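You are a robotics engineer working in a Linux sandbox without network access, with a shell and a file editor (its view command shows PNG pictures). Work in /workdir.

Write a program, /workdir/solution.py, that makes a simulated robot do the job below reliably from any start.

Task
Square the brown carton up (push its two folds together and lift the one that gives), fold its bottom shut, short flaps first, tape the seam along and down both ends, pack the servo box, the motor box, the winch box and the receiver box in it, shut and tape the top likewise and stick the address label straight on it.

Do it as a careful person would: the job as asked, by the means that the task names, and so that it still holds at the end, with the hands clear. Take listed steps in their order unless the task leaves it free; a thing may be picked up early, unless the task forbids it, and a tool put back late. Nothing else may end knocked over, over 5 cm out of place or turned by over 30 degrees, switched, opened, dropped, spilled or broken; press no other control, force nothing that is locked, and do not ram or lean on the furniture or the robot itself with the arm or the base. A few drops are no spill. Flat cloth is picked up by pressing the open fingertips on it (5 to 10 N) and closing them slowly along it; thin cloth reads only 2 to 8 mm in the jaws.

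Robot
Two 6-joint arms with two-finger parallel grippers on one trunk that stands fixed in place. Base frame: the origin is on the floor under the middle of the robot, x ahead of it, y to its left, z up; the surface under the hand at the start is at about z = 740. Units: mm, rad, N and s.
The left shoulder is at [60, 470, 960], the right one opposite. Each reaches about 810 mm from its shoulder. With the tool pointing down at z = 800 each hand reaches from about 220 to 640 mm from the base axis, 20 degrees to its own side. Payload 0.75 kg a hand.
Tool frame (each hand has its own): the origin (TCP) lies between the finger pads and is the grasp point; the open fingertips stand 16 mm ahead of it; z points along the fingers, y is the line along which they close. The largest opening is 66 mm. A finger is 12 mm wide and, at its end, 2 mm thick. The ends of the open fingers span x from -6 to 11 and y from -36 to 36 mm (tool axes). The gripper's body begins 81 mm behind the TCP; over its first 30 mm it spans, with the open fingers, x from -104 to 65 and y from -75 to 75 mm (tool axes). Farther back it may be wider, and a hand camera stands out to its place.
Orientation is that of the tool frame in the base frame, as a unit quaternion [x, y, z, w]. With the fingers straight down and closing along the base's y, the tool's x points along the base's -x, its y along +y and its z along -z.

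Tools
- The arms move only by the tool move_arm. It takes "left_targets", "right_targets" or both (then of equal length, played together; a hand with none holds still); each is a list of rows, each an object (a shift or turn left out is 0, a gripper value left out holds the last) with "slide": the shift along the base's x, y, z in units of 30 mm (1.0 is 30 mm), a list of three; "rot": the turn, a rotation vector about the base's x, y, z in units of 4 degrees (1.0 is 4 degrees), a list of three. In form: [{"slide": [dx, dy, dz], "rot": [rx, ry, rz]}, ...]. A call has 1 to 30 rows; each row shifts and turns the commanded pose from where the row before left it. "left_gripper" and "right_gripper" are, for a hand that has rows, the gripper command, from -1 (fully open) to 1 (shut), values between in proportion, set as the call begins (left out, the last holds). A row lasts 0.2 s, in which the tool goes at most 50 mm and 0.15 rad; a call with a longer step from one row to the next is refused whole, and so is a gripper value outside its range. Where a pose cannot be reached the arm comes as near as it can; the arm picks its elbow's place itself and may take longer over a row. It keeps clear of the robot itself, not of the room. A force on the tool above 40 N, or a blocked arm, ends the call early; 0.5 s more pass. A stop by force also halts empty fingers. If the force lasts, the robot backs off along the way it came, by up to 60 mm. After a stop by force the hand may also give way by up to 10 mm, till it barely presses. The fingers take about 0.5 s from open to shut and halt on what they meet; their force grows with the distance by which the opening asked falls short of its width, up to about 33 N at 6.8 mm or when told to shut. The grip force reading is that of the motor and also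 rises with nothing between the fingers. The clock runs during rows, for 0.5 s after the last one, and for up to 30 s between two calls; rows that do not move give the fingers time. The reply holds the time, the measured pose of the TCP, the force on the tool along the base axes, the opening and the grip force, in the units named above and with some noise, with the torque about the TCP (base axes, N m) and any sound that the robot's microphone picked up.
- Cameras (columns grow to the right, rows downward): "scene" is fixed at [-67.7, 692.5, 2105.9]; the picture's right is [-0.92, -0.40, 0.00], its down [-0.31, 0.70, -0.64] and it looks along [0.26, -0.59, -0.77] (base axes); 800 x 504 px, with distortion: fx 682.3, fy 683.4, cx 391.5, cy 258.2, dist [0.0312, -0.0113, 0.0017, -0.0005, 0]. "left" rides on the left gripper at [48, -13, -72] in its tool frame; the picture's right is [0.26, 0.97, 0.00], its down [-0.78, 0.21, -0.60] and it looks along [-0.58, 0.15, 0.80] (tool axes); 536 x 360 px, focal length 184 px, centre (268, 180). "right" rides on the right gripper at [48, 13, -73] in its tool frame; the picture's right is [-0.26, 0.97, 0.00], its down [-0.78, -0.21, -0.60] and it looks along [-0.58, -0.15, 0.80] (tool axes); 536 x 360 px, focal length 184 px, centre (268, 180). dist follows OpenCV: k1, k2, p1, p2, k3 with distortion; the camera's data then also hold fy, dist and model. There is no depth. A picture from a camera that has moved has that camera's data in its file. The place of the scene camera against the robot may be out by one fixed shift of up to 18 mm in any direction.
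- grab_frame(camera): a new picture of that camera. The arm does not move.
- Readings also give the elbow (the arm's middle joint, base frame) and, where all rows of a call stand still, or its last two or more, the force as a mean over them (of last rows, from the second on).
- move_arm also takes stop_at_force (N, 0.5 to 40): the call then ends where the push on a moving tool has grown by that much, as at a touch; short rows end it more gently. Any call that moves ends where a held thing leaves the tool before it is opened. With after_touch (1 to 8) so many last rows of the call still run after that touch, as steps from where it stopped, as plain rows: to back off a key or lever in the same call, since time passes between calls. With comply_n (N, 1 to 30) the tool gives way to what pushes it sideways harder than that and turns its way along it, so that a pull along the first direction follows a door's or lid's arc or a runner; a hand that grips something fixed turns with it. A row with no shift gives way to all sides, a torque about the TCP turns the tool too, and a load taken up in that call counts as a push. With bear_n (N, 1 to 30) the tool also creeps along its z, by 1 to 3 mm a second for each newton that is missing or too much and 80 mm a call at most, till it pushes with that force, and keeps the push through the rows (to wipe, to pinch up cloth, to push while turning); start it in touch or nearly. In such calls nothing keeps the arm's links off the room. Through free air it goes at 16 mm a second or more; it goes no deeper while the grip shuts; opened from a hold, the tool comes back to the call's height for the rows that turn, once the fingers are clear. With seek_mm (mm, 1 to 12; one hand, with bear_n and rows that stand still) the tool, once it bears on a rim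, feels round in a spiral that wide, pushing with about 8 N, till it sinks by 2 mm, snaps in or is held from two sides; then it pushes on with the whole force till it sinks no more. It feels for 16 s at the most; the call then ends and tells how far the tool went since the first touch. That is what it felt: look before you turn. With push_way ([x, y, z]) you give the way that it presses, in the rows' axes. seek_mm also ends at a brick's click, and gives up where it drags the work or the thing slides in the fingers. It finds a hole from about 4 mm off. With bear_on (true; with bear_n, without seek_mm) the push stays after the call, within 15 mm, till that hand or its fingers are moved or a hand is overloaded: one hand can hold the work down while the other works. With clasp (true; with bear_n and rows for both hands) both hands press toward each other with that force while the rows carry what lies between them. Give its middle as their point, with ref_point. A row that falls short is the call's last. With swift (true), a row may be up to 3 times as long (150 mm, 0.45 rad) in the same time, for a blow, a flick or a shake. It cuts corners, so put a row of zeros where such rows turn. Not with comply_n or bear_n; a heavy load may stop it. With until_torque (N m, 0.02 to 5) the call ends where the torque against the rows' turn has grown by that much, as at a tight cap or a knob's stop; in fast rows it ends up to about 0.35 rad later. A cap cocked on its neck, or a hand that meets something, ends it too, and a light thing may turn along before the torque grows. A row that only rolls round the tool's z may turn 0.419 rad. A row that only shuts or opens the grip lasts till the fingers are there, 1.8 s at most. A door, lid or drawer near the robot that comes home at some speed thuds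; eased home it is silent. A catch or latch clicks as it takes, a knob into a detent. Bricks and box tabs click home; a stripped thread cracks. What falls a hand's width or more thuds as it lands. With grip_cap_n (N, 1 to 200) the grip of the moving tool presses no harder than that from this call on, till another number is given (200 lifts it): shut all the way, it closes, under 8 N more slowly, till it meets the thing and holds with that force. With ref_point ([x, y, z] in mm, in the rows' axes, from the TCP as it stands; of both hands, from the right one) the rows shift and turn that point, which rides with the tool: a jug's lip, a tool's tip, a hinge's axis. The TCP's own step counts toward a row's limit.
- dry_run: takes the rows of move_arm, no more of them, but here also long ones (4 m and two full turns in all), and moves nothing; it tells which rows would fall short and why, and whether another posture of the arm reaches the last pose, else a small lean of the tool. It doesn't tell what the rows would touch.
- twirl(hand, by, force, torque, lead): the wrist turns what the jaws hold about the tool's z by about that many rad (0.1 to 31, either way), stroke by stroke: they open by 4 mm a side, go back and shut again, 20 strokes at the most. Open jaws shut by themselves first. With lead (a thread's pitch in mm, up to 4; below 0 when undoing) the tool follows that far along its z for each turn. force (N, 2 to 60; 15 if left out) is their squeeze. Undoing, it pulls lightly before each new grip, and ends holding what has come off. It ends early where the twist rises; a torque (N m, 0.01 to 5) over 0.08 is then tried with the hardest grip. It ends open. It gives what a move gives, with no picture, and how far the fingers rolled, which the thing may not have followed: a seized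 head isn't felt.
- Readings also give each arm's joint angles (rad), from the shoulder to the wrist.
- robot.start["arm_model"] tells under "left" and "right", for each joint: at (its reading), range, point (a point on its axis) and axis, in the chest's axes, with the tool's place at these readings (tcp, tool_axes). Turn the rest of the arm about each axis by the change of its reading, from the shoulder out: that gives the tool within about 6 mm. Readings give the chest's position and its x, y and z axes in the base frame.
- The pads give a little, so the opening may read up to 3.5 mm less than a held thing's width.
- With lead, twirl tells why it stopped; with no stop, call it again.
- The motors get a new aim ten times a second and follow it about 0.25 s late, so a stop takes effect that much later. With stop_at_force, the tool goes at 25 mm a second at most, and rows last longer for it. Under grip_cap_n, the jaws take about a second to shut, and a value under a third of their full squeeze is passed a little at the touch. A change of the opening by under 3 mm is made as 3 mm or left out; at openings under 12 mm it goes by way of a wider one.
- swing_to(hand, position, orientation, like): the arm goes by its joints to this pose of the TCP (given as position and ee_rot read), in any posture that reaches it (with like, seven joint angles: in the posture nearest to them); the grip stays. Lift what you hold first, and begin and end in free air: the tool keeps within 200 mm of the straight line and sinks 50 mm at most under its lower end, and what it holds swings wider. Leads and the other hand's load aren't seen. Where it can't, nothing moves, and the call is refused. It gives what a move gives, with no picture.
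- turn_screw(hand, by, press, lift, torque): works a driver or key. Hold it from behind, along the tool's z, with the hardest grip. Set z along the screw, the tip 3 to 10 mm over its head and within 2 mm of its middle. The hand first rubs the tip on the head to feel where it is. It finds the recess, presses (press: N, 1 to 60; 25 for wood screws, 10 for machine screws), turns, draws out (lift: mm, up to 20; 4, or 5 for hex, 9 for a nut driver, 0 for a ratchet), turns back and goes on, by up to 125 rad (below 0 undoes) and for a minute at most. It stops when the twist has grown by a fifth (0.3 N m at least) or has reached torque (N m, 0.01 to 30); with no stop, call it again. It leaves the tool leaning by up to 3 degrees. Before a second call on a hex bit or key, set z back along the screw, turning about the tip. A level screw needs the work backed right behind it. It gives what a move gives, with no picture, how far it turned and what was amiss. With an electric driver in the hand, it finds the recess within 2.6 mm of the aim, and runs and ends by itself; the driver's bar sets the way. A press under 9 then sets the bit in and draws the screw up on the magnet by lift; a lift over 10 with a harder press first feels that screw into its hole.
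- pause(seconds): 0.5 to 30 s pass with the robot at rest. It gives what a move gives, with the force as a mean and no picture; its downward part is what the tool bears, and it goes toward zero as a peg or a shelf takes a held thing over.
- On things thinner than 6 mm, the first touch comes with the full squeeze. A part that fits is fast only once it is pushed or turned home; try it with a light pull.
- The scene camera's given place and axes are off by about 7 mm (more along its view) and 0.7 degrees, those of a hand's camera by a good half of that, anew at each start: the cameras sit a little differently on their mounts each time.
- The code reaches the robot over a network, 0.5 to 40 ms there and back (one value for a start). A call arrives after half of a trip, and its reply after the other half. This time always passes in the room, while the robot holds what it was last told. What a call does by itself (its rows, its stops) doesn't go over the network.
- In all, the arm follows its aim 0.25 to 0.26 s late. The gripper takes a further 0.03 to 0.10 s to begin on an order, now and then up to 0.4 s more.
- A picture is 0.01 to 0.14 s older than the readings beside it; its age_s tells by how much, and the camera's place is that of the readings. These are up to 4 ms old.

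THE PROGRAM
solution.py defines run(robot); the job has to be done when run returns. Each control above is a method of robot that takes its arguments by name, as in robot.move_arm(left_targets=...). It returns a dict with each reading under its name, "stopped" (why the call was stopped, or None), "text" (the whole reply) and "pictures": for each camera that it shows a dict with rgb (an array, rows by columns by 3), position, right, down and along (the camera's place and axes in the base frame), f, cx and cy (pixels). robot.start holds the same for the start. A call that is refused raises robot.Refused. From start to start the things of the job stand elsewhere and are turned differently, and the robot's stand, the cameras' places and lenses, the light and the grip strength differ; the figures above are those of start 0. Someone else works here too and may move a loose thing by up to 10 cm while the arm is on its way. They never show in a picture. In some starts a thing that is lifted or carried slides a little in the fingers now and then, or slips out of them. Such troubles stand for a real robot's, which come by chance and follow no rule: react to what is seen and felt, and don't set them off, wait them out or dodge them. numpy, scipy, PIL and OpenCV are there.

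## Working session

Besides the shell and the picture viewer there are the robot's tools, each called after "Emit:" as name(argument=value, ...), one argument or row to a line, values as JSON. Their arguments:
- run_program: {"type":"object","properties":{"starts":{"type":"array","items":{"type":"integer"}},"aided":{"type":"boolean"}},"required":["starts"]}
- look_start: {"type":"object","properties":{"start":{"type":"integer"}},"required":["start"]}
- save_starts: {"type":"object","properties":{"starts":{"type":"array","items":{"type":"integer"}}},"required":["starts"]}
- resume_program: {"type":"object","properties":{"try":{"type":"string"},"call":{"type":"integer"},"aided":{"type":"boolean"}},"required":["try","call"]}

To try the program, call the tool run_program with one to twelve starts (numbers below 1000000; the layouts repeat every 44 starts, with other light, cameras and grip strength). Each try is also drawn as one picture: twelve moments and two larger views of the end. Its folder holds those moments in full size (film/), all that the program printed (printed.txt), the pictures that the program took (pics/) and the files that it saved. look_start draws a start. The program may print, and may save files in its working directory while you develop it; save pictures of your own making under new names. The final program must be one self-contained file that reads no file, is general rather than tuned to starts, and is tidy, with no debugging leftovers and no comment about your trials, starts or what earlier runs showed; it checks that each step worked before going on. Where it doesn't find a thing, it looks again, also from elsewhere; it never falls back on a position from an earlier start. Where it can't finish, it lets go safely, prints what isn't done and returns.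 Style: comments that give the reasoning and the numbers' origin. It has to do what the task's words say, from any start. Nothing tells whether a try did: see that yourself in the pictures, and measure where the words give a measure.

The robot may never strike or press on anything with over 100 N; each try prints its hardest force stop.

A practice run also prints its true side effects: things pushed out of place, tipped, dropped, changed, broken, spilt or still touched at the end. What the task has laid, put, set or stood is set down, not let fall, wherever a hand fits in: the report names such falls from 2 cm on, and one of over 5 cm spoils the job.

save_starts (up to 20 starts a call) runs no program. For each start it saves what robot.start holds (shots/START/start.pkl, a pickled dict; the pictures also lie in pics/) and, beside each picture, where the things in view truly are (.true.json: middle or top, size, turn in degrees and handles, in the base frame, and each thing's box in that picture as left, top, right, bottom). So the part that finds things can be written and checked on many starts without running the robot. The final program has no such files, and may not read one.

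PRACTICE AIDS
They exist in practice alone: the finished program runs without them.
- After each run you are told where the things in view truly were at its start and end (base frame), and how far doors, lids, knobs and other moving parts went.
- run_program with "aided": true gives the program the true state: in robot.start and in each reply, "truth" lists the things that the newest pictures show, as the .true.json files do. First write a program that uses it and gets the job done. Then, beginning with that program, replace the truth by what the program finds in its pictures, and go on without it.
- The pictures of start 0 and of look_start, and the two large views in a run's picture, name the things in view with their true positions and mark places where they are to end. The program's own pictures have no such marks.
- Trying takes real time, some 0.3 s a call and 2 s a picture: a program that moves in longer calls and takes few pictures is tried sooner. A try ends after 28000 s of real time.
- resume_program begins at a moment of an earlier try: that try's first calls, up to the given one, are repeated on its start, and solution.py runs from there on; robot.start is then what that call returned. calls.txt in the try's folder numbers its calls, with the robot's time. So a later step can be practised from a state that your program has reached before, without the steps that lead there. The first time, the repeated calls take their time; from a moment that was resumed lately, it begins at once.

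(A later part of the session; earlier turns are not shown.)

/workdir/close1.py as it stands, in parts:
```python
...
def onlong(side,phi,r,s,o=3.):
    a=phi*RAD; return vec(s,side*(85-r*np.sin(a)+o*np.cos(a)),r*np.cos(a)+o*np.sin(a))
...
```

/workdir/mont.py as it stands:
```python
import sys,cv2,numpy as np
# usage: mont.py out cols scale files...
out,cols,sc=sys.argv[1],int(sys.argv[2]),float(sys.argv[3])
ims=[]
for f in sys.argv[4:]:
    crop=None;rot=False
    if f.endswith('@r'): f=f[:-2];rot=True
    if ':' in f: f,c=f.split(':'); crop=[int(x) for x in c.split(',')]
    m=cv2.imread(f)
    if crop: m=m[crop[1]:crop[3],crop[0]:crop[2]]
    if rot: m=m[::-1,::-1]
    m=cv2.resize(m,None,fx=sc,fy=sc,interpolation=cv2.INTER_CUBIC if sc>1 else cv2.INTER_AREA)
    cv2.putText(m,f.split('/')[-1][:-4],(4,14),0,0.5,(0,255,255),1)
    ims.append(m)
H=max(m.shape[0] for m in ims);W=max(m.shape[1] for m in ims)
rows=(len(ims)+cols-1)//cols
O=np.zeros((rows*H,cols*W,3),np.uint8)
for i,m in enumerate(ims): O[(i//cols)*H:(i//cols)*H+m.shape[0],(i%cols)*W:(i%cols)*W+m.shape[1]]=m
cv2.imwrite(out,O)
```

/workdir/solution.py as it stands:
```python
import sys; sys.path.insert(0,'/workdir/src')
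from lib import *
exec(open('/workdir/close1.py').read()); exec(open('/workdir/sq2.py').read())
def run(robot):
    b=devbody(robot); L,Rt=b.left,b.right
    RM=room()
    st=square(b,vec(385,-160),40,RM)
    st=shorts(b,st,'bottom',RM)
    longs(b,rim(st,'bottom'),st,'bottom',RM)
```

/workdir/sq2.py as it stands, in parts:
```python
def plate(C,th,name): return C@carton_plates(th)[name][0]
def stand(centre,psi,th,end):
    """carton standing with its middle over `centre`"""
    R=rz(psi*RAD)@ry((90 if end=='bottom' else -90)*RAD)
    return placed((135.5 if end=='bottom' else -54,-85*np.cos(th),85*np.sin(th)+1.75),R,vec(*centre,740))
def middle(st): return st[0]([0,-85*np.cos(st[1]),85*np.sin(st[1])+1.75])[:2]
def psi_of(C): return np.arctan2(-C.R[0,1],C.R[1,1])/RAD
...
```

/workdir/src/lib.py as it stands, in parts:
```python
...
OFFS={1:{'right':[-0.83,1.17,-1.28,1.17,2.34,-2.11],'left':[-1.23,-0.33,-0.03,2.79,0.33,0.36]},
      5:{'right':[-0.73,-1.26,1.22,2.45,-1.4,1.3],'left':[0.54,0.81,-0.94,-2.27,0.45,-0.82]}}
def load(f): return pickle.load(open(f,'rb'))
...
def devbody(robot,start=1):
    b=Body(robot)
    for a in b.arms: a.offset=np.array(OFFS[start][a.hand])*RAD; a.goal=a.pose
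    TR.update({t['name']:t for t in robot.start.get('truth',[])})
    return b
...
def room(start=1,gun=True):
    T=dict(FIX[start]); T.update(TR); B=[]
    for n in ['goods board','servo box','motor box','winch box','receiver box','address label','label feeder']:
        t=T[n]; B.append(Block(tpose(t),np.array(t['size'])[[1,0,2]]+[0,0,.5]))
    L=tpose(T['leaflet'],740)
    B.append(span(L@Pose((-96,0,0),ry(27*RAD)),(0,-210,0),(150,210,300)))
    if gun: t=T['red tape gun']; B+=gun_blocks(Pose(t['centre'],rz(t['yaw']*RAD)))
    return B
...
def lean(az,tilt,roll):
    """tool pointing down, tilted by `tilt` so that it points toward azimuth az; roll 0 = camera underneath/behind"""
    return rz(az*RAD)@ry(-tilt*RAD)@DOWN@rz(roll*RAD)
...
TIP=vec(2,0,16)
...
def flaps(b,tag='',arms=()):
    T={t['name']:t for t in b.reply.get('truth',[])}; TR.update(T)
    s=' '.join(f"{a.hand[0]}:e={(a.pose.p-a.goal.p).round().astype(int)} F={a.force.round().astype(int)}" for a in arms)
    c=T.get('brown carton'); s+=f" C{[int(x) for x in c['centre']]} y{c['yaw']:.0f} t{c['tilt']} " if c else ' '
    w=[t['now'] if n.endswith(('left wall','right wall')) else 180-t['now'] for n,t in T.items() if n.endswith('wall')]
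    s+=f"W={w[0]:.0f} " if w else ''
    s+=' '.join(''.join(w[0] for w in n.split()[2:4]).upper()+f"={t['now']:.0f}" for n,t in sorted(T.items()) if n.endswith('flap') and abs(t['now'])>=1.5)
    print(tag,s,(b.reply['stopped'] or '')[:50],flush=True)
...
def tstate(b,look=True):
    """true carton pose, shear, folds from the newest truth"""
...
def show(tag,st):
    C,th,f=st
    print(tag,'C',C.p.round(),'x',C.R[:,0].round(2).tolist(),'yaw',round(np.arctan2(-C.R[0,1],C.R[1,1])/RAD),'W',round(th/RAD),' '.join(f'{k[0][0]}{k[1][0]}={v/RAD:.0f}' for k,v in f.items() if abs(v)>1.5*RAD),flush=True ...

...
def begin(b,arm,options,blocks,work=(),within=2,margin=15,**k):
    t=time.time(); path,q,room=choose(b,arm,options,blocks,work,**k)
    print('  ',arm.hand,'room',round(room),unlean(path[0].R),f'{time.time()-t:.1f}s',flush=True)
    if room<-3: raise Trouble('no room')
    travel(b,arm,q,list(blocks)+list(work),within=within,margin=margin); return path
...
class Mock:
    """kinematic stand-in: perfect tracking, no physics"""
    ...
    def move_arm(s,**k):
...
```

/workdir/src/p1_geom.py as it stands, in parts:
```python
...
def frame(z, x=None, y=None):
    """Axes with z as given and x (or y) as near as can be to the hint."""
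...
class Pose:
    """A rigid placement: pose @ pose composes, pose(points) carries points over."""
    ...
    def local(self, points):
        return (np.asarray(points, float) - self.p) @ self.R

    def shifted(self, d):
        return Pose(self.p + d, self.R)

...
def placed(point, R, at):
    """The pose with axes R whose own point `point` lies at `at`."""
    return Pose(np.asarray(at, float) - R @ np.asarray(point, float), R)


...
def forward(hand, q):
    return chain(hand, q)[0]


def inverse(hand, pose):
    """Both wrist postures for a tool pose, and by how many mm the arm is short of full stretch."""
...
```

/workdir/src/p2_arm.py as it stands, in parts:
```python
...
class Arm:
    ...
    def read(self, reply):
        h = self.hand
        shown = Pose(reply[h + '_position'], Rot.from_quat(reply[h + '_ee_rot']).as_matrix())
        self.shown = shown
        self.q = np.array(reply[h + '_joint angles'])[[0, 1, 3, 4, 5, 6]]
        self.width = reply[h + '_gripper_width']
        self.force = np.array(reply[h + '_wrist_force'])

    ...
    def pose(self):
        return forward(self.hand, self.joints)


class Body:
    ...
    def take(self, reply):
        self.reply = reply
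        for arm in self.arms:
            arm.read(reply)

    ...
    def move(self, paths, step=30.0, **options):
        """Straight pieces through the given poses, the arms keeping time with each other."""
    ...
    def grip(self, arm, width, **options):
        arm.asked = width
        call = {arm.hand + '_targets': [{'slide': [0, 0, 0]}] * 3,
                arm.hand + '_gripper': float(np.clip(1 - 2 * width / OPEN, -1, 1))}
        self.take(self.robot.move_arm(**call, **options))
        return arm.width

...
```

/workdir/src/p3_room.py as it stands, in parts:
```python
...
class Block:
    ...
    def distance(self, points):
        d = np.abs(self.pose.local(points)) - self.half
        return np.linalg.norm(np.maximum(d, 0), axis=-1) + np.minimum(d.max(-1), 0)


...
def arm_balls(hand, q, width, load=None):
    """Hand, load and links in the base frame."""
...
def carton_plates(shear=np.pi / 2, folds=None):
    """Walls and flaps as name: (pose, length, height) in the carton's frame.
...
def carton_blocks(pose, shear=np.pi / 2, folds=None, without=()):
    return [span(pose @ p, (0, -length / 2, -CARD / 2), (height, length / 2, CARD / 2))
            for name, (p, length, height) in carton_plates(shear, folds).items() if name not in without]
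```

Emit:
resume_program(
  try="027_start1",
  call=61,
  aided=true,
)

```text
start 1: the program crashed; ended at 94 s after 19 calls; force stops 0; side effects: post carton back bottom is still touched; picture: runs/036_start1/film.png
truly, at the start (base frame, mm): brown carton middle [395.0, -148.0, 742.0], turned -90.0 degrees; servo box middle [289.0, 159.0, 765.0], turned -96.0 degrees; brown carton inside top [350.0, -148.0, 828.0], turned -90.0 degrees; motor box middle [279.0, 59.0, 769.0], turned -96.0 degrees; winch box middle [382.0, 149.0, 767.0], turned -96.0 degrees; receiver box middle [372.0, 50.0, 761.0], turned -96.0 degrees; address label middle [519.0, 82.0, 815.0], turned -90.0 degrees; goods board middle [331.0, 104.0, 744.0], turned -96.0 degrees; brown carton back wall middle [395.0, -318.0, 752.0], turned to 178.0 degrees (shut 90.0, open 0.0); brown carton back bottom flap middle [301.0, -318.0, 752.0], turned to 0.0 degrees (shut 90.0, open 0.0); brown carton left wall middle [395.0, -113.0, 749.0], turned to 2.0 degrees (shut 90.0, open 0.0); brown carton front bottom flap middle [301.0, -148.0, 742.0], turned to 0.0 degrees (shut 90.0, open 0.0); brown carton left bottom flap middle [305.0, -113.0, 749.0], turned to 0.0 degrees (shut 90.0, open 0.0); brown carton right wall middle [395.0, -353.0, 745.0], turned to 2.0 degrees (shut 90.0, open 0.0); brown carton right bottom flap middle [305.0, -353.0, 745.0], turned to -0.0 degrees (shut 90.0, open 0.0); brown carton back top flap middle [489.0, -318.0, 752.0], turned to 0.0 degrees (shut 90.0, open 0.0)
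truly, at the end (base frame, mm): brown carton middle [298.0, -183.0, 876.0], turned -49.0 degrees; servo box middle [272.0, 185.0, 765.0], turned -93.0 degrees; motor box middle [267.0, 86.0, 769.0], turned -93.0 degrees; winch box middle [366.0, 180.0, 767.0], turned -93.0 degrees; receiver box middle [363.0, 90.0, 761.0], turned -94.0 degrees; address label middle [519.0, 82.0, 815.0], turned -90.0 degrees; brown carton back bottom flap middle [465.0, -133.0, 971.0], turned to -2.3 degrees (shut 90.0, open 0.0); brown carton right bottom flap middle [459.0, -251.0, 967.0], turned to -0.0 degrees (shut 90.0, open 0.0); brown carton back wall middle [464.0, -134.0, 877.0], turned to 114.8 degrees (shut 90.0, open 0.0); brown carton right wall middle [460.0, -251.0, 877.0], turned to 65.2 degrees (shut 90.0, open 0.0); brown carton front bottom flap middle [298.0, -183.0, 970.0], turned to 1.0 degrees (shut 90.0, open 0.0); brown carton right top flap middle [460.0, -251.0, 787.0], turned to -0.0 degrees (shut 90.0, open 0.0); brown carton back top flap middle [466.0, -132.0, 783.0], turned to -3.0 degrees (shut 90.0, open 0.0); brown carton left bottom flap middle [302.0, -66.0, 967.0], turned to 0.0 degrees (shut 90.0, open 0.0); goods board middle [316.0, 133.0, 744.0], turned -93.0 degrees; leaflet middle [738.0, -154.0, 873.0], turned -91.0 degrees
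truly, parts that move: brown carton back wall turns from 90 (shut) to 0 (open) degrees: 178 at the start, 114.2 to 178 on the way, 114.8 at the end; brown carton back bottom flap turns from 90 (shut) to 0 (open) degrees: 0 at the start, -2.6 to 0 on the way, -2.3 at the end; brown carton left wall turns from 90 (shut) to 0 (open) degrees: 2 at the start, 2 to 65.8 on the way, 64.5 at the end; brown carton front bottom flap turns from 90 (shut) to 0 (open) degrees: 0 at the start, 0 to 1 on the way, 1 at the end; brown carton left bottom flap turns from 90 (shut) to 0 (open) degrees: 0 at the start, 0 to 0 on the way, 0 at the end; brown carton right wall turns from 90 (shut) to 0 (open) degrees: 2 at the start, 2 to 65.8 on the way, 65.2 at the end; brown carton right bottom flap turns from 90 (shut) to 0 (open) degrees: -0 at the start, -0 to -0 on the way, -0 at the end; brown carton back top flap turns from 90 (shut) to 0 (open) degrees: 0 at the start, -8.5 to 0 on the way, -3 at the end
[55.1 48.6 -2.8]
placed C [ 300. -174.  876.] x [0.0, 0.0, -1.0] yaw 41 W 63 lt=6 bt=-3 bb=-2
   left room -5 (-49, 50, -180) 0.0s
Traceback (most recent call last):
  File "solution.py", line 7, in run
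    st=square(b,vec(385,-160),40,RM)
  File "<string>", line 24, in square
  File "/workdir/src/lib.py", line 190, in begin
    if room<-3: raise Trouble('no room')
                ^^^^^^^^^^^^^^^^^^^^^^^^
lib.Trouble: no room
```

```bash
cd /workdir; cat >> src/lib.py <<'E'
def why(hand,q,width,blocks,names=None,minr=6):
    B=arm_balls(hand,q,width); B0=B; B=B[B[:,3]>minr]; out=[]
    for i,k in enumerate(blocks):
        d=k.distance(B[:,:3])-B[:,3]; j=d.argmin(); out.append((round(d[j]),names[i] if names else i,forward(hand,q).local(B[j,:3]).round().tolist()))
    return sorted(out,key=lambda o:o[0])[:2]
E
cat > k3.py <<'E'
import sys; sys.path.insert(0,'/workdir/src')
from lib import *
exec(open('sq2.py').read())
th=63*RAD; C=stand((385,-160),40,th,'bottom'); FR=('front','bottom')
names=[k for k in carton_plates() if k!=FR]; B=carton_blocks(C,th,{},without=[FR])
for s in (-55,-35,-15):
  for sk in (-20,-35,-50):
    for roll in (1,-1):
        g=Pose([70,s,0],frame(vec(-np.cos(sk*RAD),-np.sin(sk*RAD),0),y=Z*roll)); P=plate(C,th,FR)@g
        qs,sl=inverse('left',P); print(s,sk,roll,round(sl),round(qs[0][4],2),why('left',qs[0],30,B,names))
E
python k3.py
```

```text
-55 -20 1 -14 1.62 [(5, ('left', 'bottom'), [12.0, 27.0, -27.0]), (70, 'front', [10.0, -23.0, -14.0])]
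-55 -20 -1 -14 1.62 [(8, ('left', 'bottom'), [-8.0, -27.0, -27.0]), (71, 'front', [-6.0, 23.0, -14.0])]
-55 -35 1 34 1.04 [(6, ('left', 'bottom'), [16.0, 30.0, -42.0]), (72, 'front', [10.0, 23.0, -14.0])]
-55 -35 -1 34 1.04 [(9, ('left', 'bottom'), [-12.0, -30.0, -42.0]), (75, 'front', [-6.0, 24.0, -14.0])]
-55 -50 1 78 0.65 [(-5, ('left', 'bottom'), [16.0, 30.0, -42.0]), (68, 'front', [10.0, 23.0, -14.0])]
-55 -50 -1 78 0.65 [(-2, ('left', 'bottom'), [-12.0, -30.0, -42.0]), (71, 'front', [-6.0, 23.0, -14.0])]
-35 -20 1 -31 1.61 [(2, ('left', 'bottom'), [16.0, 30.0, -42.0]), (63, 'front', [10.0, -23.0, -14.0])]
-35 -20 -1 -31 1.61 [(4, ('left', 'bottom'), [-12.0, -30.0, -42.0]), (64, 'front', [-6.0, 24.0, -14.0])]
-35 -35 1 17 1.13 [(12, ('left', 'bottom'), [52.0, 12.0, -82.0]), (72, 'front', [10.0, -24.0, -14.0])]
-35 -35 -1 17 1.13 [(22, ('left', 'bottom'), [-15.0, -31.0, -56.0]), (75, 'front', [-6.0, 23.0, -14.0])]
-35 -50 1 61 0.68 [(-1, ('left', 'bottom'), [52.0, 12.0, -82.0]), (68, 'front', [10.0, -24.0, -14.0])]
-35 -50 -1 61 0.68 [(7, ('left', 'bottom'), [-15.0, -31.0, -56.0]), (71, 'front', [-6.0, 23.0, -14.0])]
-15 -20 1 -48 1.59 [(-2, ('left', 'bottom'), [16.0, 30.0, -42.0]), (57, 'front', [10.0, -23.0, -14.0])]
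-15 -20 -1 -48 1.59 [(1, ('left', 'bottom'), [-12.0, -30.0, -42.0]), (58, 'front', [-6.0, 24.0, -14.0])]
-15 -35 1 0 1.34 [(12, ('left', 'bottom'), [52.0, 12.0, -82.0]), (72, 'front', [10.0, -24.0, -14.0])]
-15 -35 -1 0 1.34 [(33, ('left', 'bottom'), [-88.0, -9.0, -118.0]), (74, 'front', [-6.0, 24.0, -14.0])]
-15 -50 1 44 0.73 [(-13, ('left', 'bottom'), [52.0, 12.0, -82.0]), (68, 'front', [10.0, 24.0, -14.0])]
-15 -50 -1 44 0.73 [(23, ('left', 'bottom'), [-12.0, -31.0, -70.0]), (71, 'front', [-6.0, -24.0, -14.0])]
```

```bash
cd /workdir; python - <<'E'
import json,glob,numpy as np
for s in range(20):
    T={}
    for f in glob.glob(f'shots/{s}/pics/*.true.json'):
        T.update({t['name']:t for t in json.load(open(f))['things']})
    g=lambda n:(T[n]['centre'][:2],round(T[n]['yaw'])) if n in T else None
    l=T['address label']['centre'] if 'address label' in T else [0,0]
    print(s,(l[0]-124,l[1]-230),'C',g('brown carton'),'board',g('goods board'),'gun',g('red tape gun'),'leaf',g('leaflet'))
E
```

```text
0 (405.0, -234.0) C ([350.0, -270.0], -95) board ([339.0, -6.0], -92) gun None leaf ([723.0, -315.0], -91)
1 (395.0, -148.0) C ([395.0, -148.0], -90) board ([331.0, 104.0], -96) gun None leaf None
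2 (452.0, -135.0) C ([435.0, -172.0], -88) board ([390.0, 113.0], -85) gun None leaf None
3 (396.0, -32.0) C ([362.0, -75.0], -97) board ([335.0, 198.0], -85) gun None leaf None
4 (399.0, -86.0) C ([363.0, -127.0], -89) board ([334.0, 156.0], -95) gun None leaf None
5 (395.0, -198.0) C ([395.0, -198.0], -90) board ([340.0, 57.0], -90) gun None leaf None
6 (495.0, -48.0) C ([437.0, -89.0], -86) board ([427.0, 214.0], -94) gun None leaf None
7 (506.0, -144.0) C ([442.0, -161.0], -93) board ([431.0, 106.0], -91) gun None leaf None
8 (495.0, -148.0) C ([459.0, -171.0], -95) board ([426.0, 116.0], -87) gun None leaf None
9 (445.0, -148.0) C None board ([390.0, 107.0], -90) gun None leaf None
10 (404.0, -185.0) C ([374.0, -205.0], -96) board ([339.0, 61.0], -93) gun None leaf None
11 (506.0, -65.0) C ([462.0, -116.0], -85) board ([433.0, 166.0], -87) gun None leaf None
12 (445.0, -148.0) C ([417.0, -164.0], -89) board ([383.0, 110.0], -87) gun None leaf None
13 (495.0, -98.0) C ([481.0, -128.0], -86) board ([437.0, 153.0], -81) gun None leaf None
14 (448.0, -45.0) C ([419.0, -85.0], -81) board ([373.0, 211.0], -90) gun None leaf None
15 (450.0, -128.0) C ([408.0, -183.0], -98) board ([374.0, 108.0], -88) gun None leaf None
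16 (395.0, -48.0) C ([395.0, -48.0], -90) board ([329.0, 197.0], -94) gun None leaf None
17 (495.0, -198.0) C ([465.0, -215.0], -79) board ([434.0, 59.0], -93) gun None leaf None
18 (495.0, -148.0) C ([495.0, -148.0], -90) board None gun ([515.0, -553.0], 10) leaf None
19 (495.0, -198.0) C ([448.0, -236.0], -89) board None gun ([529.0, -590.0], 10) leaf None
```

```bash
cd /workdir; tail -3 runs/036_start1/calls.txt; cat >> sq2.py <<'E'
def vcatch(C,th,R,h,width=66):
    """tool pose whose open fingertips touch front and left wall on both sides of their corner"""
    c=C([-50.5-h,120,0]); n1=-C.R[:,2]; d=C.R@vec(0,-np.cos(th),np.sin(th)); n2=np.cross(d,Z); n2*=np.sign(n2@C.R[:,1])
    y=R[:,1]*np.sign(R[:,1]@n1)
    p=np.linalg.solve([n1,n2,Z],[n1@(c-y*width/2),n2@(c+y*width/2)+1.75,c[2]])
    return placed(TIP,R,p)
def square2(b,W,psi,RM):
    L,Rt=b.left,b.right; st=tstate(b); C,th,f=st; BK=('back','bottom')
    G=plate(C,th,BK).inv()@Rt.pose; m,p0=middle(st),psi_of(C)
    way=[(stand(m+t*(W-m),p0+t*(psi-p0),a,'bottom'),a) for t in (0,.5,1) for a in [th+t*(95*RAD-th)]]
    opts=[]
    for az in (-15,-25,-35):
        for t in (55,70,85):
            for roll in (0,180):
                R=lean(az,t,roll); p=[vcatch(c,a,R,20) for c,a in way]
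                opts.append([p[0].shifted(-rz(az*RAD)@X*50)]+p)
    b.grip(L,66)
    pl=begin(b,L,opts,RM,carton_blocks(*st))
    b.go(L,pl[1],step=10,within=2); flaps(b,'in',b.arms)
    b.move({L:pl[2:],Rt:[plate(c,a,BK)@G for c,a in way[1:]]},step=6); flaps(b,'sq',b.arms)
    b.move({L:[L.goal],Rt:[Rt.goal]}); flaps(b,'sq',b.arms)
    b.move({L:[L.goal.shifted(pl[0].p-pl[1].p)],Rt:[Rt.goal]},grips={Rt:30},step=10)
    b.go(Rt,Rt.pose@Pose([0,0,-60]),step=15)
    st=tstate(b); show('free',st); return st
E
cat >> src/lib.py <<'E'
def dry(run,st,q=None):
    """runs a program on the mock with a fixed carton state"""
    g=run.__globals__; g['tstate']=lambda b,look=True: st[0] if len(st)==1 else st.pop(0); g['flaps']=lambda *a:None
    OFFS[1]={h:[0]*6 for h in SIDE}; m=Mock(q); run(m); print('calls',m.calls,'t',round(m.t))
E
sed -i 's/st=square(b,/st=square2(b,/' solution.py; cat > k3.py <<'E'
from solution import *
th=65*RAD; C=stand((382,-158),41,th,'bottom'); S=(stand((385,-160),40,90*RAD,'bottom'),90*RAD,{})
P=plate(C,th,('back','bottom'))@Pose([64,-80,0],frame(-X,y=-Z)); 
sh={('left','bottom'):1.57,('right','bottom'):1.57}
dry(run,[(C,th,{}),S,(S[0],S[1],sh),(S[0],S[1],{**sh,('front','bottom'):1.57})],{'right':min(inverse('right',P)[0],key=lambda q:abs(q[3])),'left':vec(0.5,0.1,1.4,0,1.4,0.5)})
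E
python k3.py
```

```text
78 90.9 s move_arm
79 92.2 s move_arm
80 93.6 s move_arm
   left room 15 (-25, 55, 0) 0.0s
free C [ 319. -216.  876.] x [0.0, 0.0, -1.0] yaw 40 W 90 
   left room 15 (-30, 40, -90) 0.2s
Lout C [ 319. -216.  876.] x [0.0, 0.0, -1.0] yaw 40 W 90 lb=90 rb=90
   left room 15 (-45, 40, 180) 0.2s
Rout C [ 319. -216.  876.] x [0.0, 0.0, -1.0] yaw 40 W 90 lb=90 rb=90 fb=90
   right room 15 (40, 15, 90) 0.0s
   left room 15 (-80, 35, 0) 0.0s
closed C [ 319. -216.  876.] x [0.0, 0.0, -1.0] yaw 40 W 90 lb=90 rb=90 fb=90
calls 27 t 72
```

Emit:
resume_program(
  try="036_start1",
  call=80,
  aided=true,
)

```text
start 1: the program ran to its end; ended at 183 s after 57 calls; force stops 0; side effects: post carton back is still touched; post carton left bottom is still touched; post carton back bottom is still touched; picture: runs/037_start1/film.png
truly, at the start (base frame, mm): brown carton middle [395.0, -148.0, 742.0], turned -90.0 degrees; servo box middle [289.0, 159.0, 765.0], turned -96.0 degrees; brown carton inside top [350.0, -148.0, 828.0], turned -90.0 degrees; motor box middle [279.0, 59.0, 769.0], turned -96.0 degrees; winch box middle [382.0, 149.0, 767.0], turned -96.0 degrees; receiver box middle [372.0, 50.0, 761.0], turned -96.0 degrees; address label middle [519.0, 82.0, 815.0], turned -90.0 degrees; goods board middle [331.0, 104.0, 744.0], turned -96.0 degrees; brown carton back wall middle [395.0, -318.0, 752.0], turned to 178.0 degrees (shut 90.0, open 0.0); brown carton back bottom flap middle [301.0, -318.0, 752.0], turned to 0.0 degrees (shut 90.0, open 0.0); brown carton left wall middle [395.0, -113.0, 749.0], turned to 2.0 degrees (shut 90.0, open 0.0); brown carton front bottom flap middle [301.0, -148.0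, 742.0], turned to 0.0 degrees (shut 90.0, open 0.0); brown carton left bottom flap middle [305.0, -113.0, 749.0], turned to 0.0 degrees (shut 90.0, open 0.0); brown carton right wall middle [395.0, -353.0, 745.0], turned to 2.0 degrees (shut 90.0, open 0.0); brown carton right bottom flap middle [305.0, -353.0, 745.0], turned to -0.0 degrees (shut 90.0, open 0.0); brown carton back top flap middle [489.0, -318.0, 752.0], turned to 0.0 degrees (shut 90.0, open 0.0)
truly, at the end (base frame, mm): brown carton middle [229.0, -208.0, 876.0], turned -72.0 degrees; brown carton inside top [312.0, -181.0, 921.0], turned -72.0 degrees; motor box middle [267.0, 86.0, 769.0], turned -93.0 degrees; winch box middle [366.0, 180.0, 767.0], turned -93.0 degrees; receiver box middle [363.0, 90.0, 761.0], turned -94.0 degrees; address label middle [519.0, 82.0, 815.0], turned -90.0 degrees; brown carton left bottom flap middle [287.0, -106.0, 922.0], turned to 91.4 degrees (shut 90.0, open 0.0); brown carton back bottom flap middle [380.0, -158.0, 967.0], turned to 20.8 degrees (shut 90.0, open 0.0); brown carton left wall middle [274.0, -65.0, 876.0], turned to 90.1 degrees (shut 90.0, open 0.0); brown carton back wall middle [394.0, -154.0, 876.0], turned to 89.9 degrees (shut 90.0, open 0.0); brown carton front bottom flap middle [261.0, -198.0, 955.0], turned to 50.2 degrees (shut 90.0, open 0.0); brown carton left top flap middle [275.0, -69.0, 787.0], turned to 5.9 degrees (shut 90.0, open 0.0); brown carton right bottom flap middle [336.0, -256.0, 925.0], turned to 87.4 degrees (shut 90.0, open 0.0); brown carton back top flap middle [398.0, -152.0, 783.0], turned to -6.0 degrees (shut 90.0, open 0.0); brown carton right wall middle [349.0, -297.0, 876.0], turned to 90.1 degrees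 (shut 90.0, open 0.0); brown carton front top flap middle [230.0, -207.0, 783.0], turned to 2.2 degrees (shut 90.0, open 0.0)
truly, parts that move: brown carton back wall turns from 90 (shut) to 0 (open) degrees: 178 at the start, 84.4 to 178 on the way, 89.9 at the end; brown carton back bottom flap turns from 90 (shut) to 0 (open) degrees: 0 at the start, -2.7 to 54.1 on the way, 20.8 at the end; brown carton left wall turns from 90 (shut) to 0 (open) degrees: 2 at the start, 2 to 95.6 on the way, 90.1 at the end; brown carton front bottom flap turns from 90 (shut) to 0 (open) degrees: 0 at the start, 0 to 90 on the way, 50.2 at the end; brown carton left bottom flap turns from 90 (shut) to 0 (open) degrees: 0 at the start, 0 to 103.2 on the way, 91.4 at the end; brown carton right wall turns from 90 (shut) to 0 (open) degrees: 2 at the start, 2 to 95.6 on the way, 90.1 at the end; brown carton right bottom flap turns from 90 (shut) to 0 (open) degrees: -0 at the start, -0 to 105.5 on the way, 87.4 at the end; brown carton back top flap turns from 90 (shut) to 0 (open) degrees: 0 at the start, -9.6 to 0 on the way, -6 at the end
   left room 15 (-35, 55, 0) 0.0s
in l:e=[1 0 1] F=[ 0  2 -8] r:e=[0 0 1] F=[4 2 0] C[302, -188, 878] y-51 t90 W=68 BB=-2 LT=6 
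sq l:e=[ 0 -2  5] F=[-4 14  0] r:e=[ 1 -2  4] F=[ 3  0 -2] C[324, -221, 877] y-50 t89 W=94 BB=-2 BT=-3 LB=4 LT=6 
sq l:e=[1 0 2] F=[-2 -4  4] r:e=[0 1 5] F=[-16 -12  -7] C[327, -221, 877] y-50 t89 W=96 BB=-3 BT=-3 LB=2 LT=6 
free C [ 327. -218.  876.] x [-0.0, 0.0, -1.0] yaw 40 W 93 lt=6 bt=-3 bb=-3
   left room 15 (-30, 40, -90) 0.2s
45 l:e=[-1 -4  8] F=[-8 20 -2] r:e=[ 4 -9  2] F=[17  7  4] C[326, -220, 876] y-50 t90 W=91 BB=-3 BT=-3 LB=41 LT=6 RB=38 
92 l:e=[1 0 4] F=[ 2 -7  8] r:e=[-7  3  7] F=[1 0 7] C[322, -214, 876] y-51 t90 W=91 BB=-3 BT=-3 LB=90 LT=6 RB=83 
wedge l:e=[ 2  2 -4] F=[ 0 -2  4] r:e=[-6 -1 -8] F=[3 0 7] C[322, -213, 876] y-51 t90 W=91 BB=-3 BT=-3 LB=100 LT=6 RB=104 
Lout C [ 321. -213.  876.] x [0.0, 0.0, -1.0] yaw 39 W 91 lt=6 lb=102 bt=-3 bb=-3 rb=104
   left room 15 (-46, 40, 180) 0.2s
l45 l:e=[-15  -6   9] F=[ -3 -20   5] r:e=[ -8   0 -12] F=[ 1 -1  4] C[319, -207, 878] y-54 t91 W=91 BB=-3 BT=-4 FB=23 LB=103 LT=6 RB=106 
l90 l:e=[ 9  4 11] F=[-3 -4  8] r:e=[ -7  -1 -12] F=[0 1 2] C[319, -206, 876] y-54 t90 W=91 BB=-3 BT=-3 FB=88 LB=103 LT=6 RB=105 
Rout C [ 322. -204.  876.] x [-0.0, 0.0, -1.0] yaw 35 W 91 fb=89 lt=6 lb=90 bt=-3 bb=-3 rb=90
   right room 15 (35, 15, 90) 0.0s
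r45 l:e=[10  4  9] F=[-3 -4  6] r:e=[ 1 -3 11] F=[13  8  6] C[285, -202, 876] y-69 t90 W=92 BB=14 BT=-4 FB=90 FT=2 LB=90 LT=6 RB=90 
r90 l:e=[11  4  9] F=[-2 -2  6] r:e=[ 1  1 19] F=[ 4  3 16] C[282, -203, 876] y-70 t90 W=92 BB=54 BT=-4 FB=90 FT=2 LB=90 LT=6 RB=90 
   left room 15 (-85, 35, 0) 0.0s
hold l:e=[ 1 -1  8] F=[ 4 -4  9] r:e=[-4 -2  3] F=[-2 -1  2] C[229, -208, 876] y-72 t90 W=90 BB=26 BT=-6 FB=50 LB=91 LT=6 RB=87 
closed C [ 229. -208.  876.] x [-0.0, 0.0, -1.0] yaw 18 W 90 ft=2 fb=50 lt=6 lb=91 bt=-6 bb=21 rb=87
```

```bash
cd /workdir; tail -42 runs/037_start1/calls.txt | tr '\n' ';'; python mont.py v/a.png 3 1.0 $(ls runs/037_start1/film/0[6-9]* runs/037_start1/film/1[01]*); python -c "
import cv2; print(cv2.imread('/workdir/v/a.png').shape)"
```

```text
96 110.7 s grab_frame;97 112.0 s move_arm;98 115.7 s move_arm;99 116.5 s move_arm;100 117.2 s move_arm;101 120.5 s move_arm;102 121.2 s move_arm;103 122.6 s move_arm;104 126.3 s move_arm;105 129.0 s move_arm;106 131.1 s move_arm;107 134.1 s move_arm;108 134.1 s grab_frame;109 134.1 s grab_frame;110 134.1 s grab_frame;111 140.9 s move_arm;112 143.1 s move_arm;113 144.4 s move_arm;114 145.2 s move_arm;115 145.9 s move_arm;116 146.6 s move_arm;117 147.4 s move_arm;118 150.5 s move_arm;119 153.1 s move_arm;120 155.4 s move_arm;121 155.4 s grab_frame;122 158.8 s move_arm;123 159.5 s move_arm;124 160.2 s move_arm;125 160.9 s move_arm;126 165.2 s move_arm;127 168.4 s move_arm;128 169.7 s move_arm;129 175.2 s move_arm;130 176.0 s move_arm;131 176.7 s move_arm;132 177.4 s move_arm;133 178.1 s move_arm;134 178.8 s move_arm;135 180.9 s move_arm;136 182.9 s move_arm;137 182.9 s grab_frame;(800, 1920, 3)
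```

```bash
cd /workdir; cat > close2.py <<'E'
def longs2(b,st,end,RM):
    L,Rt=b.left,b.right; K=rim(st,end); A=[0,15,30,45,60,75,90]
    b.take(b.robot.move_arm(left_targets=[{'slide':[0,0,0]}]*10,bear_n=14,push_way=[0,0,-1],bear_on=True)); print('L',K.local(L.pose(TIP)),L.force); flaps(b,'bear')
    opts=[]
    for x in (-35,-20):
      for sg in (1,-1):
        for t in (0,10,20):
            RR=K.R@rx(t*RAD)@frame(-Z,x=X*sg); Bf=vec(2,34*np.sign(RR[:,1]@K.R[:,1]),16)
            opts.append([placed(Bf,RR,K(onlong(1,0,115,x,22))),placed(Bf,RR,K(onlong(1,0,68,x,22)))]+[placed(Bf,RR,K(onlong(1,a,68,x))) for a in A[:-1]]+[placed(TIP,K.R@rx(t*RAD)@frame(-Z,x=X*sg),K([x,-12,0]))])
    pr=begin(b,Rt,opts,RM,carton_blocks(*st))
    b.go(Rt,*pr[1:6],step=7); flaps(b,'r45',b.arms)
    b.go(Rt,*pr[6:],pr[-1].shifted(-Z*3),step=7,press=[Rt]); flaps(b,'r90',b.arms); print('R',K.local(Rt.pose(TIP)))
    b.go(L,L.pose.shifted(Z*50),step=10); b.grip(L,60); st=tstate(b); show('L up',st); K=rim(st,end)
    shut=carton_blocks(st[0],np.pi/2,{(w,end):np.pi/2 for w in WALLS})
    ol=[[placed(TIP,RL,K([-98,0,z])) for z in (35,6)] for az in (0,-15,-30) for t in (35,45,55) for r in (0,180) for RL in [K.R@lean(az,t,r)]]
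    pl=begin(b,L,ol,RM+shut)
    b.go(L,pl[1],step=8,within=2)
    b.take(b.robot.move_arm(left_targets=[{'slide':[0,0,0]}]*15,bear_n=12,push_way=[0,0,-1],bear_on=True)); print('L',K.local(L.pose(TIP)),L.force); flaps(b,'hold')
    b.go(Rt,Rt.pose.shifted(Z*100),step=15); show('closed',tstate(b))
E
cat > solution.py <<'E'
import sys; sys.path.insert(0,'/workdir/src')
from lib import *
for f in ('close1','sq2','close2'): exec(open(f'/workdir/{f}.py').read())
def run(robot):
    b=devbody(robot); L,Rt=b.left,b.right
    RM=room(); longs2(b,tstate(b),'bottom',RM)
E
cat > k3.py <<'E'
from solution import *
C=stand((391,-156),35,90*RAD,'bottom'); sh={('left','bottom'):1.57,('right','bottom'):1.57,('front','bottom'):1.57}
st=(C,1.57,sh); K=rim(st,'bottom')
q=lambda h,P:min(inverse(h,P)[0],key=lambda q:abs(q[3]))
dry(run,[st],{'right':q('right',placed(TIP,K.R@frame(-Z,x=-Y),K([0,42,105]))),'left':q('left',placed(TIP,lean(-46,40,180),K([-85,-19,0])))})
E
python k3.py
```

```text
L [-85. -19.  -0.] [0. 0. 0.]
   right room 3 (35, 10, 90) 0.0s
R [-20. -12.  -3.]
L up C [ 320. -206.  876.] x [0.0, 0.0, -1.0] yaw 35 W 90 lb=90 rb=90 fb=90
   left room 15 (-55, 35, 0) 0.0s
L [-98.  -0.   6.] [0. 0. 0.]
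closed C [ 320. -206.  876.] x [0.0, 0.0, -1.0] yaw 35 W 90 lb=90 rb=90 fb=90
calls 11 t 30
```

Emit:
resume_program(
  try="037_start1",
  call=120,
  aided=true,
)

```text
start 1: the program ran to its end; ended at 194 s after 32 calls; force stops 0; side effects: post carton back bottom is still touched; post carton front bottom is still touched; picture: runs/038_start1/film.png
truly, at the start (base frame, mm): brown carton middle [395.0, -148.0, 742.0], turned -90.0 degrees; servo box middle [289.0, 159.0, 765.0], turned -96.0 degrees; brown carton inside top [350.0, -148.0, 828.0], turned -90.0 degrees; motor box middle [279.0, 59.0, 769.0], turned -96.0 degrees; winch box middle [382.0, 149.0, 767.0], turned -96.0 degrees; receiver box middle [372.0, 50.0, 761.0], turned -96.0 degrees; address label middle [519.0, 82.0, 815.0], turned -90.0 degrees; goods board middle [331.0, 104.0, 744.0], turned -96.0 degrees; brown carton back wall middle [395.0, -318.0, 752.0], turned to 178.0 degrees (shut 90.0, open 0.0); brown carton back bottom flap middle [301.0, -318.0, 752.0], turned to 0.0 degrees (shut 90.0, open 0.0); brown carton left wall middle [395.0, -113.0, 749.0], turned to 2.0 degrees (shut 90.0, open 0.0); brown carton front bottom flap middle [301.0, -148.0, 742.0], turned to 0.0 degrees (shut 90.0, open 0.0); brown carton left bottom flap middle [305.0, -113.0, 749.0], turned to 0.0 degrees (shut 90.0, open 0.0); brown carton right wall middle [395.0, -353.0, 745.0], turned to 2.0 degrees (shut 90.0, open 0.0); brown carton right bottom flap middle [305.0, -353.0, 745.0], turned to -0.0 degrees (shut 90.0, open 0.0); brown carton back top flap middle [489.0, -318.0, 752.0], turned to 0.0 degrees (shut 90.0, open 0.0)
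truly, at the end (base frame, mm): brown carton middle [308.0, -199.0, 876.0], turned -66.0 degrees; servo box middle [272.0, 185.0, 765.0], turned -93.0 degrees; brown carton inside top [387.0, -163.0, 921.0], turned -66.0 degrees; motor box middle [267.0, 86.0, 769.0], turned -93.0 degrees; receiver box middle [363.0, 90.0, 761.0], turned -94.0 degrees; address label middle [519.0, 82.0, 815.0], turned -90.0 degrees; brown carton left bottom flap middle [355.0, -90.0, 923.0], turned to 90.0 degrees (shut 90.0, open 0.0); brown carton left wall middle [337.0, -51.0, 876.0], turned to 91.1 degrees (shut 90.0, open 0.0); brown carton front bottom flap middle [348.0, -181.0, 927.0], turned to 90.3 degrees (shut 90.0, open 0.0); brown carton back bottom flap middle [426.0, -142.0, 927.0], turned to 90.3 degrees (shut 90.0, open 0.0); brown carton back wall middle [465.0, -125.0, 876.0], turned to 88.9 degrees (shut 90.0, open 0.0); brown carton left top flap middle [339.0, -55.0, 787.0], turned to 5.8 degrees (shut 90.0, open 0.0); brown carton right bottom flap middle [418.0, -234.0, 923.0], turned to 90.0 degrees (shut 90.0, open 0.0); brown carton front top flap middle [308.0, -200.0, 783.0], turned to -1.1 degrees (shut 90.0, open 0.0); brown carton back top flap middle [466.0, -124.0, 783.0], turned to -1.1 degrees (shut 90.0, open 0.0); brown carton right wall middle [437.0, -273.0, 876.0], turned to 91.1 degrees (shut 90.0, open 0.0)
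truly, parts that move: brown carton back wall turns from 90 (shut) to 0 (open) degrees: 178 at the start, 84.4 to 178 on the way, 88.9 at the end; brown carton back bottom flap turns from 90 (shut) to 0 (open) degrees: 0 at the start, -2.7 to 90.3 on the way, 90.3 at the end; brown carton left wall turns from 90 (shut) to 0 (open) degrees: 2 at the start, 2 to 95.6 on the way, 91.1 at the end; brown carton front bottom flap turns from 90 (shut) to 0 (open) degrees: 0 at the start, 0 to 90.3 on the way, 90.3 at the end; brown carton left bottom flap turns from 90 (shut) to 0 (open) degrees: 0 at the start, 0 to 103.2 on the way, 90 at the end; brown carton right wall turns from 90 (shut) to 0 (open) degrees: 2 at the start, 2 to 95.6 on the way, 91.1 at the end; brown carton right bottom flap turns from 90 (shut) to 0 (open) degrees: -0 at the start, -0 to 105.5 on the way, 90 at the end; brown carton back top flap turns from 90 (shut) to 0 (open) degrees: 0 at the start, -4 to 0 on the way, -1.1 at the end
L [-77.1 -15.7   8.7] [-1.7 -1.5 16.7]
bear  C[324, -206, 876] y-55 t90 W=91 BB=-3 BT=-3 FB=90 LB=90 RB=90 
   right room 1 (35, 10, 90) 0.1s
r45 l:e=[-2 -6 -2] F=[-1 -8 16] r:e=[ 1 -5 10] F=[15 11  3] C[309, -211, 879] y-61 t90 W=91 BB=34 BT=-4 FB=90 FT=2 LB=90 RB=90 
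r90 l:e=[ 1 -5 -2] F=[ 1 -7 18] r:e=[-4 -3 13] F=[ 1 -1  9] C[313, -209, 878] y-61 t90 W=91 BB=77 FB=90 LB=90 RB=90 
R [-19.9 -17.   10.5]
L up C [ 307. -199.  876.] x [0.0, -0.0, -1.0] yaw 25 W 91 fb=86 lt=6 lb=89 bt=-2 bb=76 rb=90
   left room 15 (-65, 35, 0) 0.0s
L [-96.7  -1.2   8.7] [-3.9  2.  17.7]
hold  C[307, -200, 876] y-66 t90 W=91 BB=90 BT=-2 FB=90 LB=90 RB=90 
closed C [ 308. -199.  876.] x [0.0, -0.0, -1.0] yaw 24 W 91 fb=90 lt=6 lb=90 bb=90 rb=90
```

```bash
cd /workdir; tail -2 runs/038_start1/calls.txt; cat runs/013_start1/solution.py; cat runs/013_start1/printed.txt | grep -v '>>' | cut -c1-200; cat runs/016_start1/solution.py; ls runs/013_start1 runs/012_start1 runs/016_start1
```

```text
151 193.9 s grab_frame
152 193.9 s grab_frame
import sys; sys.path.insert(0,'/workdir/src')
from lib import *
def run(robot):
    b=devbody(robot); L,Rt=b.left,b.right
    C=tpose(TR['brown carton'],740)
    G=Pose([467,-516,769],rz(4*RAD))
    R0=G.R@DOWN
    g=vec(-92,-18.5,4)
    P=Pose(G(g),R0)
    RL=lean(-80,50,180)
    b.move({Rt:[P.shifted([0,0,80])],L:[placed([2,0,16],RL,C([-100,90,120]))]},grips={Rt:50,L:0})
    b.go(Rt,P.shifted([0,0,30]),within=2); b.go(Rt,P,within=2,step=10)
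    print('w',b.grip(Rt,0)); shot(b,'right','a0',True)
    tip=vec(150,-50,-29)
    def arc(phi): return Pose(G(tip+ry(phi*RAD)@(g-tip)),R0)
    for ph in (15,30,45,60,72):
        b.go(Rt,arc(ph-7),arc(ph),step=15); print(ph,Rt.width,Rt.force); raw(b,'gun')
    shot(b,'scene','a1',True)
    b.go(Rt,arc(72).shifted([0,0,60]),step=15); shot(b,'right','a2',True); raw(b,'gun')
    H=Pose(C([10,0,330]),DOWN)
    b.go(Rt,H,step=15,within=2); shot(b,'right','a3',True); shot(b,'left','a4',True);shot(b,'scene','a5',True); raw(b,'gun'); print(Rt.width,Rt.force,Rt.pose.p)
w 21.8
15 21.8 [ -0.1  -0.2 -10.8]
      {'name': 'red tape gun', 'centre': [478.0, -511.0, 803.0], 'size': [307.0, 125.0, 58.0], 'yaw': 4.0, 'tilt': 14, 'foot_top_z': [738.0, 867.0], 'handles': [[389.0, -534.0, 825.0]]}
30 21.8 [-0.4 -0.4 -9.5]
      {'name': 'red tape gun', 'centre': [506.0, -511.0, 836.0], 'size': [307.0, 125.0, 58.0], 'yaw': 4.0, 'tilt': 29, 'foot_top_z': [737.0, 936.0], 'handles': [[426.0, -535.0, 882.0]]}
45 21.8 [-10.8   0.   -4.5]
      {'name': 'red tape gun', 'centre': [538.0, -510.0, 862.0], 'size': [307.0, 125.0, 58.0], 'yaw': 4.0, 'tilt': 44, 'foot_top_z': [735.0, 989.0], 'handles': [[472.0, -532.0, 927.0]]}
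60 21.8 [-13.2   1.1  -6.4]
      {'name': 'red tape gun', 'centre': [580.0, -506.0, 880.0], 'size': [307.0, 125.0, 58.0], 'yaw': 4.0, 'tilt': 55, 'foot_top_z': [738.0, 1022.0], 'handles': [[527.0, -527.0, 956.0]]}
72 21.8 [-17.    1.2  -7.2]
      {'name': 'red tape gun', 'centre': [630.0, -503.0, 893.0], 'size': [307.0, 125.0, 58.0], 'yaw': 4.0, 'tilt': 56, 'foot_top_z': [750.0, 1037.0], 'handles': [[579.0, -524.0, 971.0]]}
      {'name': 'red tape gun', 'centre': [633.0, -502.0, 951.0], 'size': [307.0, 125.0, 58.0], 'yaw': 5.0, 'tilt': 56, 'foot_top_z': [807.0, 1095.0], 'handles': [[582.0, -524.0, 1029.0]]}
      {'name': 'red tape gun', 'centre': [460.0, -133.0, 989.0], 'size': [307.0, 125.0, 58.0], 'yaw': 1.0, 'tilt': 56, 'foot_top_z': [845.0, 1132.0], 'handles': [[407.0, -151.0, 1066.0]]}
21.8 [ 1.5  2.3 -9.9] [ 405.9 -149.1 1070.7]
import sys; sys.path.insert(0,'/workdir/src')
from lib import *
def run(robot):
    b=devbody(robot); L,Rt=b.left,b.right
    C=Pose([395,-148,740])
    GH=Rt.pose.inv()@Pose([460,-133,989],rz(1*RAD)@ry(56*RAD))
    tool=lambda be,at,yaw=0: placed(ROLLER,gunR(be,yaw),C(at))@GH.inv()
    def chk(P): q=follow('right',P,Rt.joints); print('room',round(joint_room(q),2),round(inverse('right',P)[1]))
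    # along the long flap's edge
    be=45
    b.go(Rt,tool(90,[-120,-70,100]),tool(be,[-120,-70,50]),within=2,step=20); chk(Rt.goal)
    b.go(Rt,tool(be,[-120,-70,-5]),step=5,press=[Rt]); b.take(robot.pause(seconds=2))
    b.go(Rt,tool(be,[-120,-230,-5]),step=10,press=[Rt]); print(Rt.force,Rt.pose.p-Rt.goal.p,Rt.width); extra(b); raw(b,'gun')
    b.go(Rt,tool(be,[-120,-230,80]),step=10); shot(b,'scene','b0'); shot(b,'left','b1',True)
    be=85
    b.go(Rt,tool(be,[20,35,80],-90),tool(be,[20,35,40],-90),within=2,step=20); chk(Rt.goal)
    b.go(Rt,tool(be,[20,35,0],-90),step=5,press=[Rt]); b.take(robot.pause(seconds=2)); raw(b,'gun')
    b.go(Rt,tool(be,[-100,35,0],-90),step=10,press=[Rt]); print(Rt.force,Rt.pose.p-Rt.goal.p,Rt.width); extra(b); raw(b,'gun')
    b.go(Rt,tool(be,[-100,35,80],-90),step=10); shot(b,'scene','b2'); shot(b,'left','b3',True)
runs/012_start1:
calls.txt
film
film.png
g1.pkl
g1.png
g2.pkl
g2.png
g3.pkl
g3.png
g4.pkl
g4.png
pics
printed.txt
solution.py

runs/013_start1:
a0.pkl
a0.png
a1.pkl
a1.png
a2.pkl
a2.png
a3.pkl
a3.png
a4.pkl
a4.png
a5.pkl
a5.png
calls.txt
film
film.png
pics
printed.txt
solution.py

runs/016_start1:
b0.pkl
b0.png
b1.pkl
b1.png
b2.pkl
b2.png
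b3.pkl
b3.png
calls.txt
film
film.png
pics
printed.txt
solution.py
```

```bash
cd /workdir; python mont.py v/a.png 2 1.3 runs/012_start1/g[1-4].png
```

```text
(no output)
```

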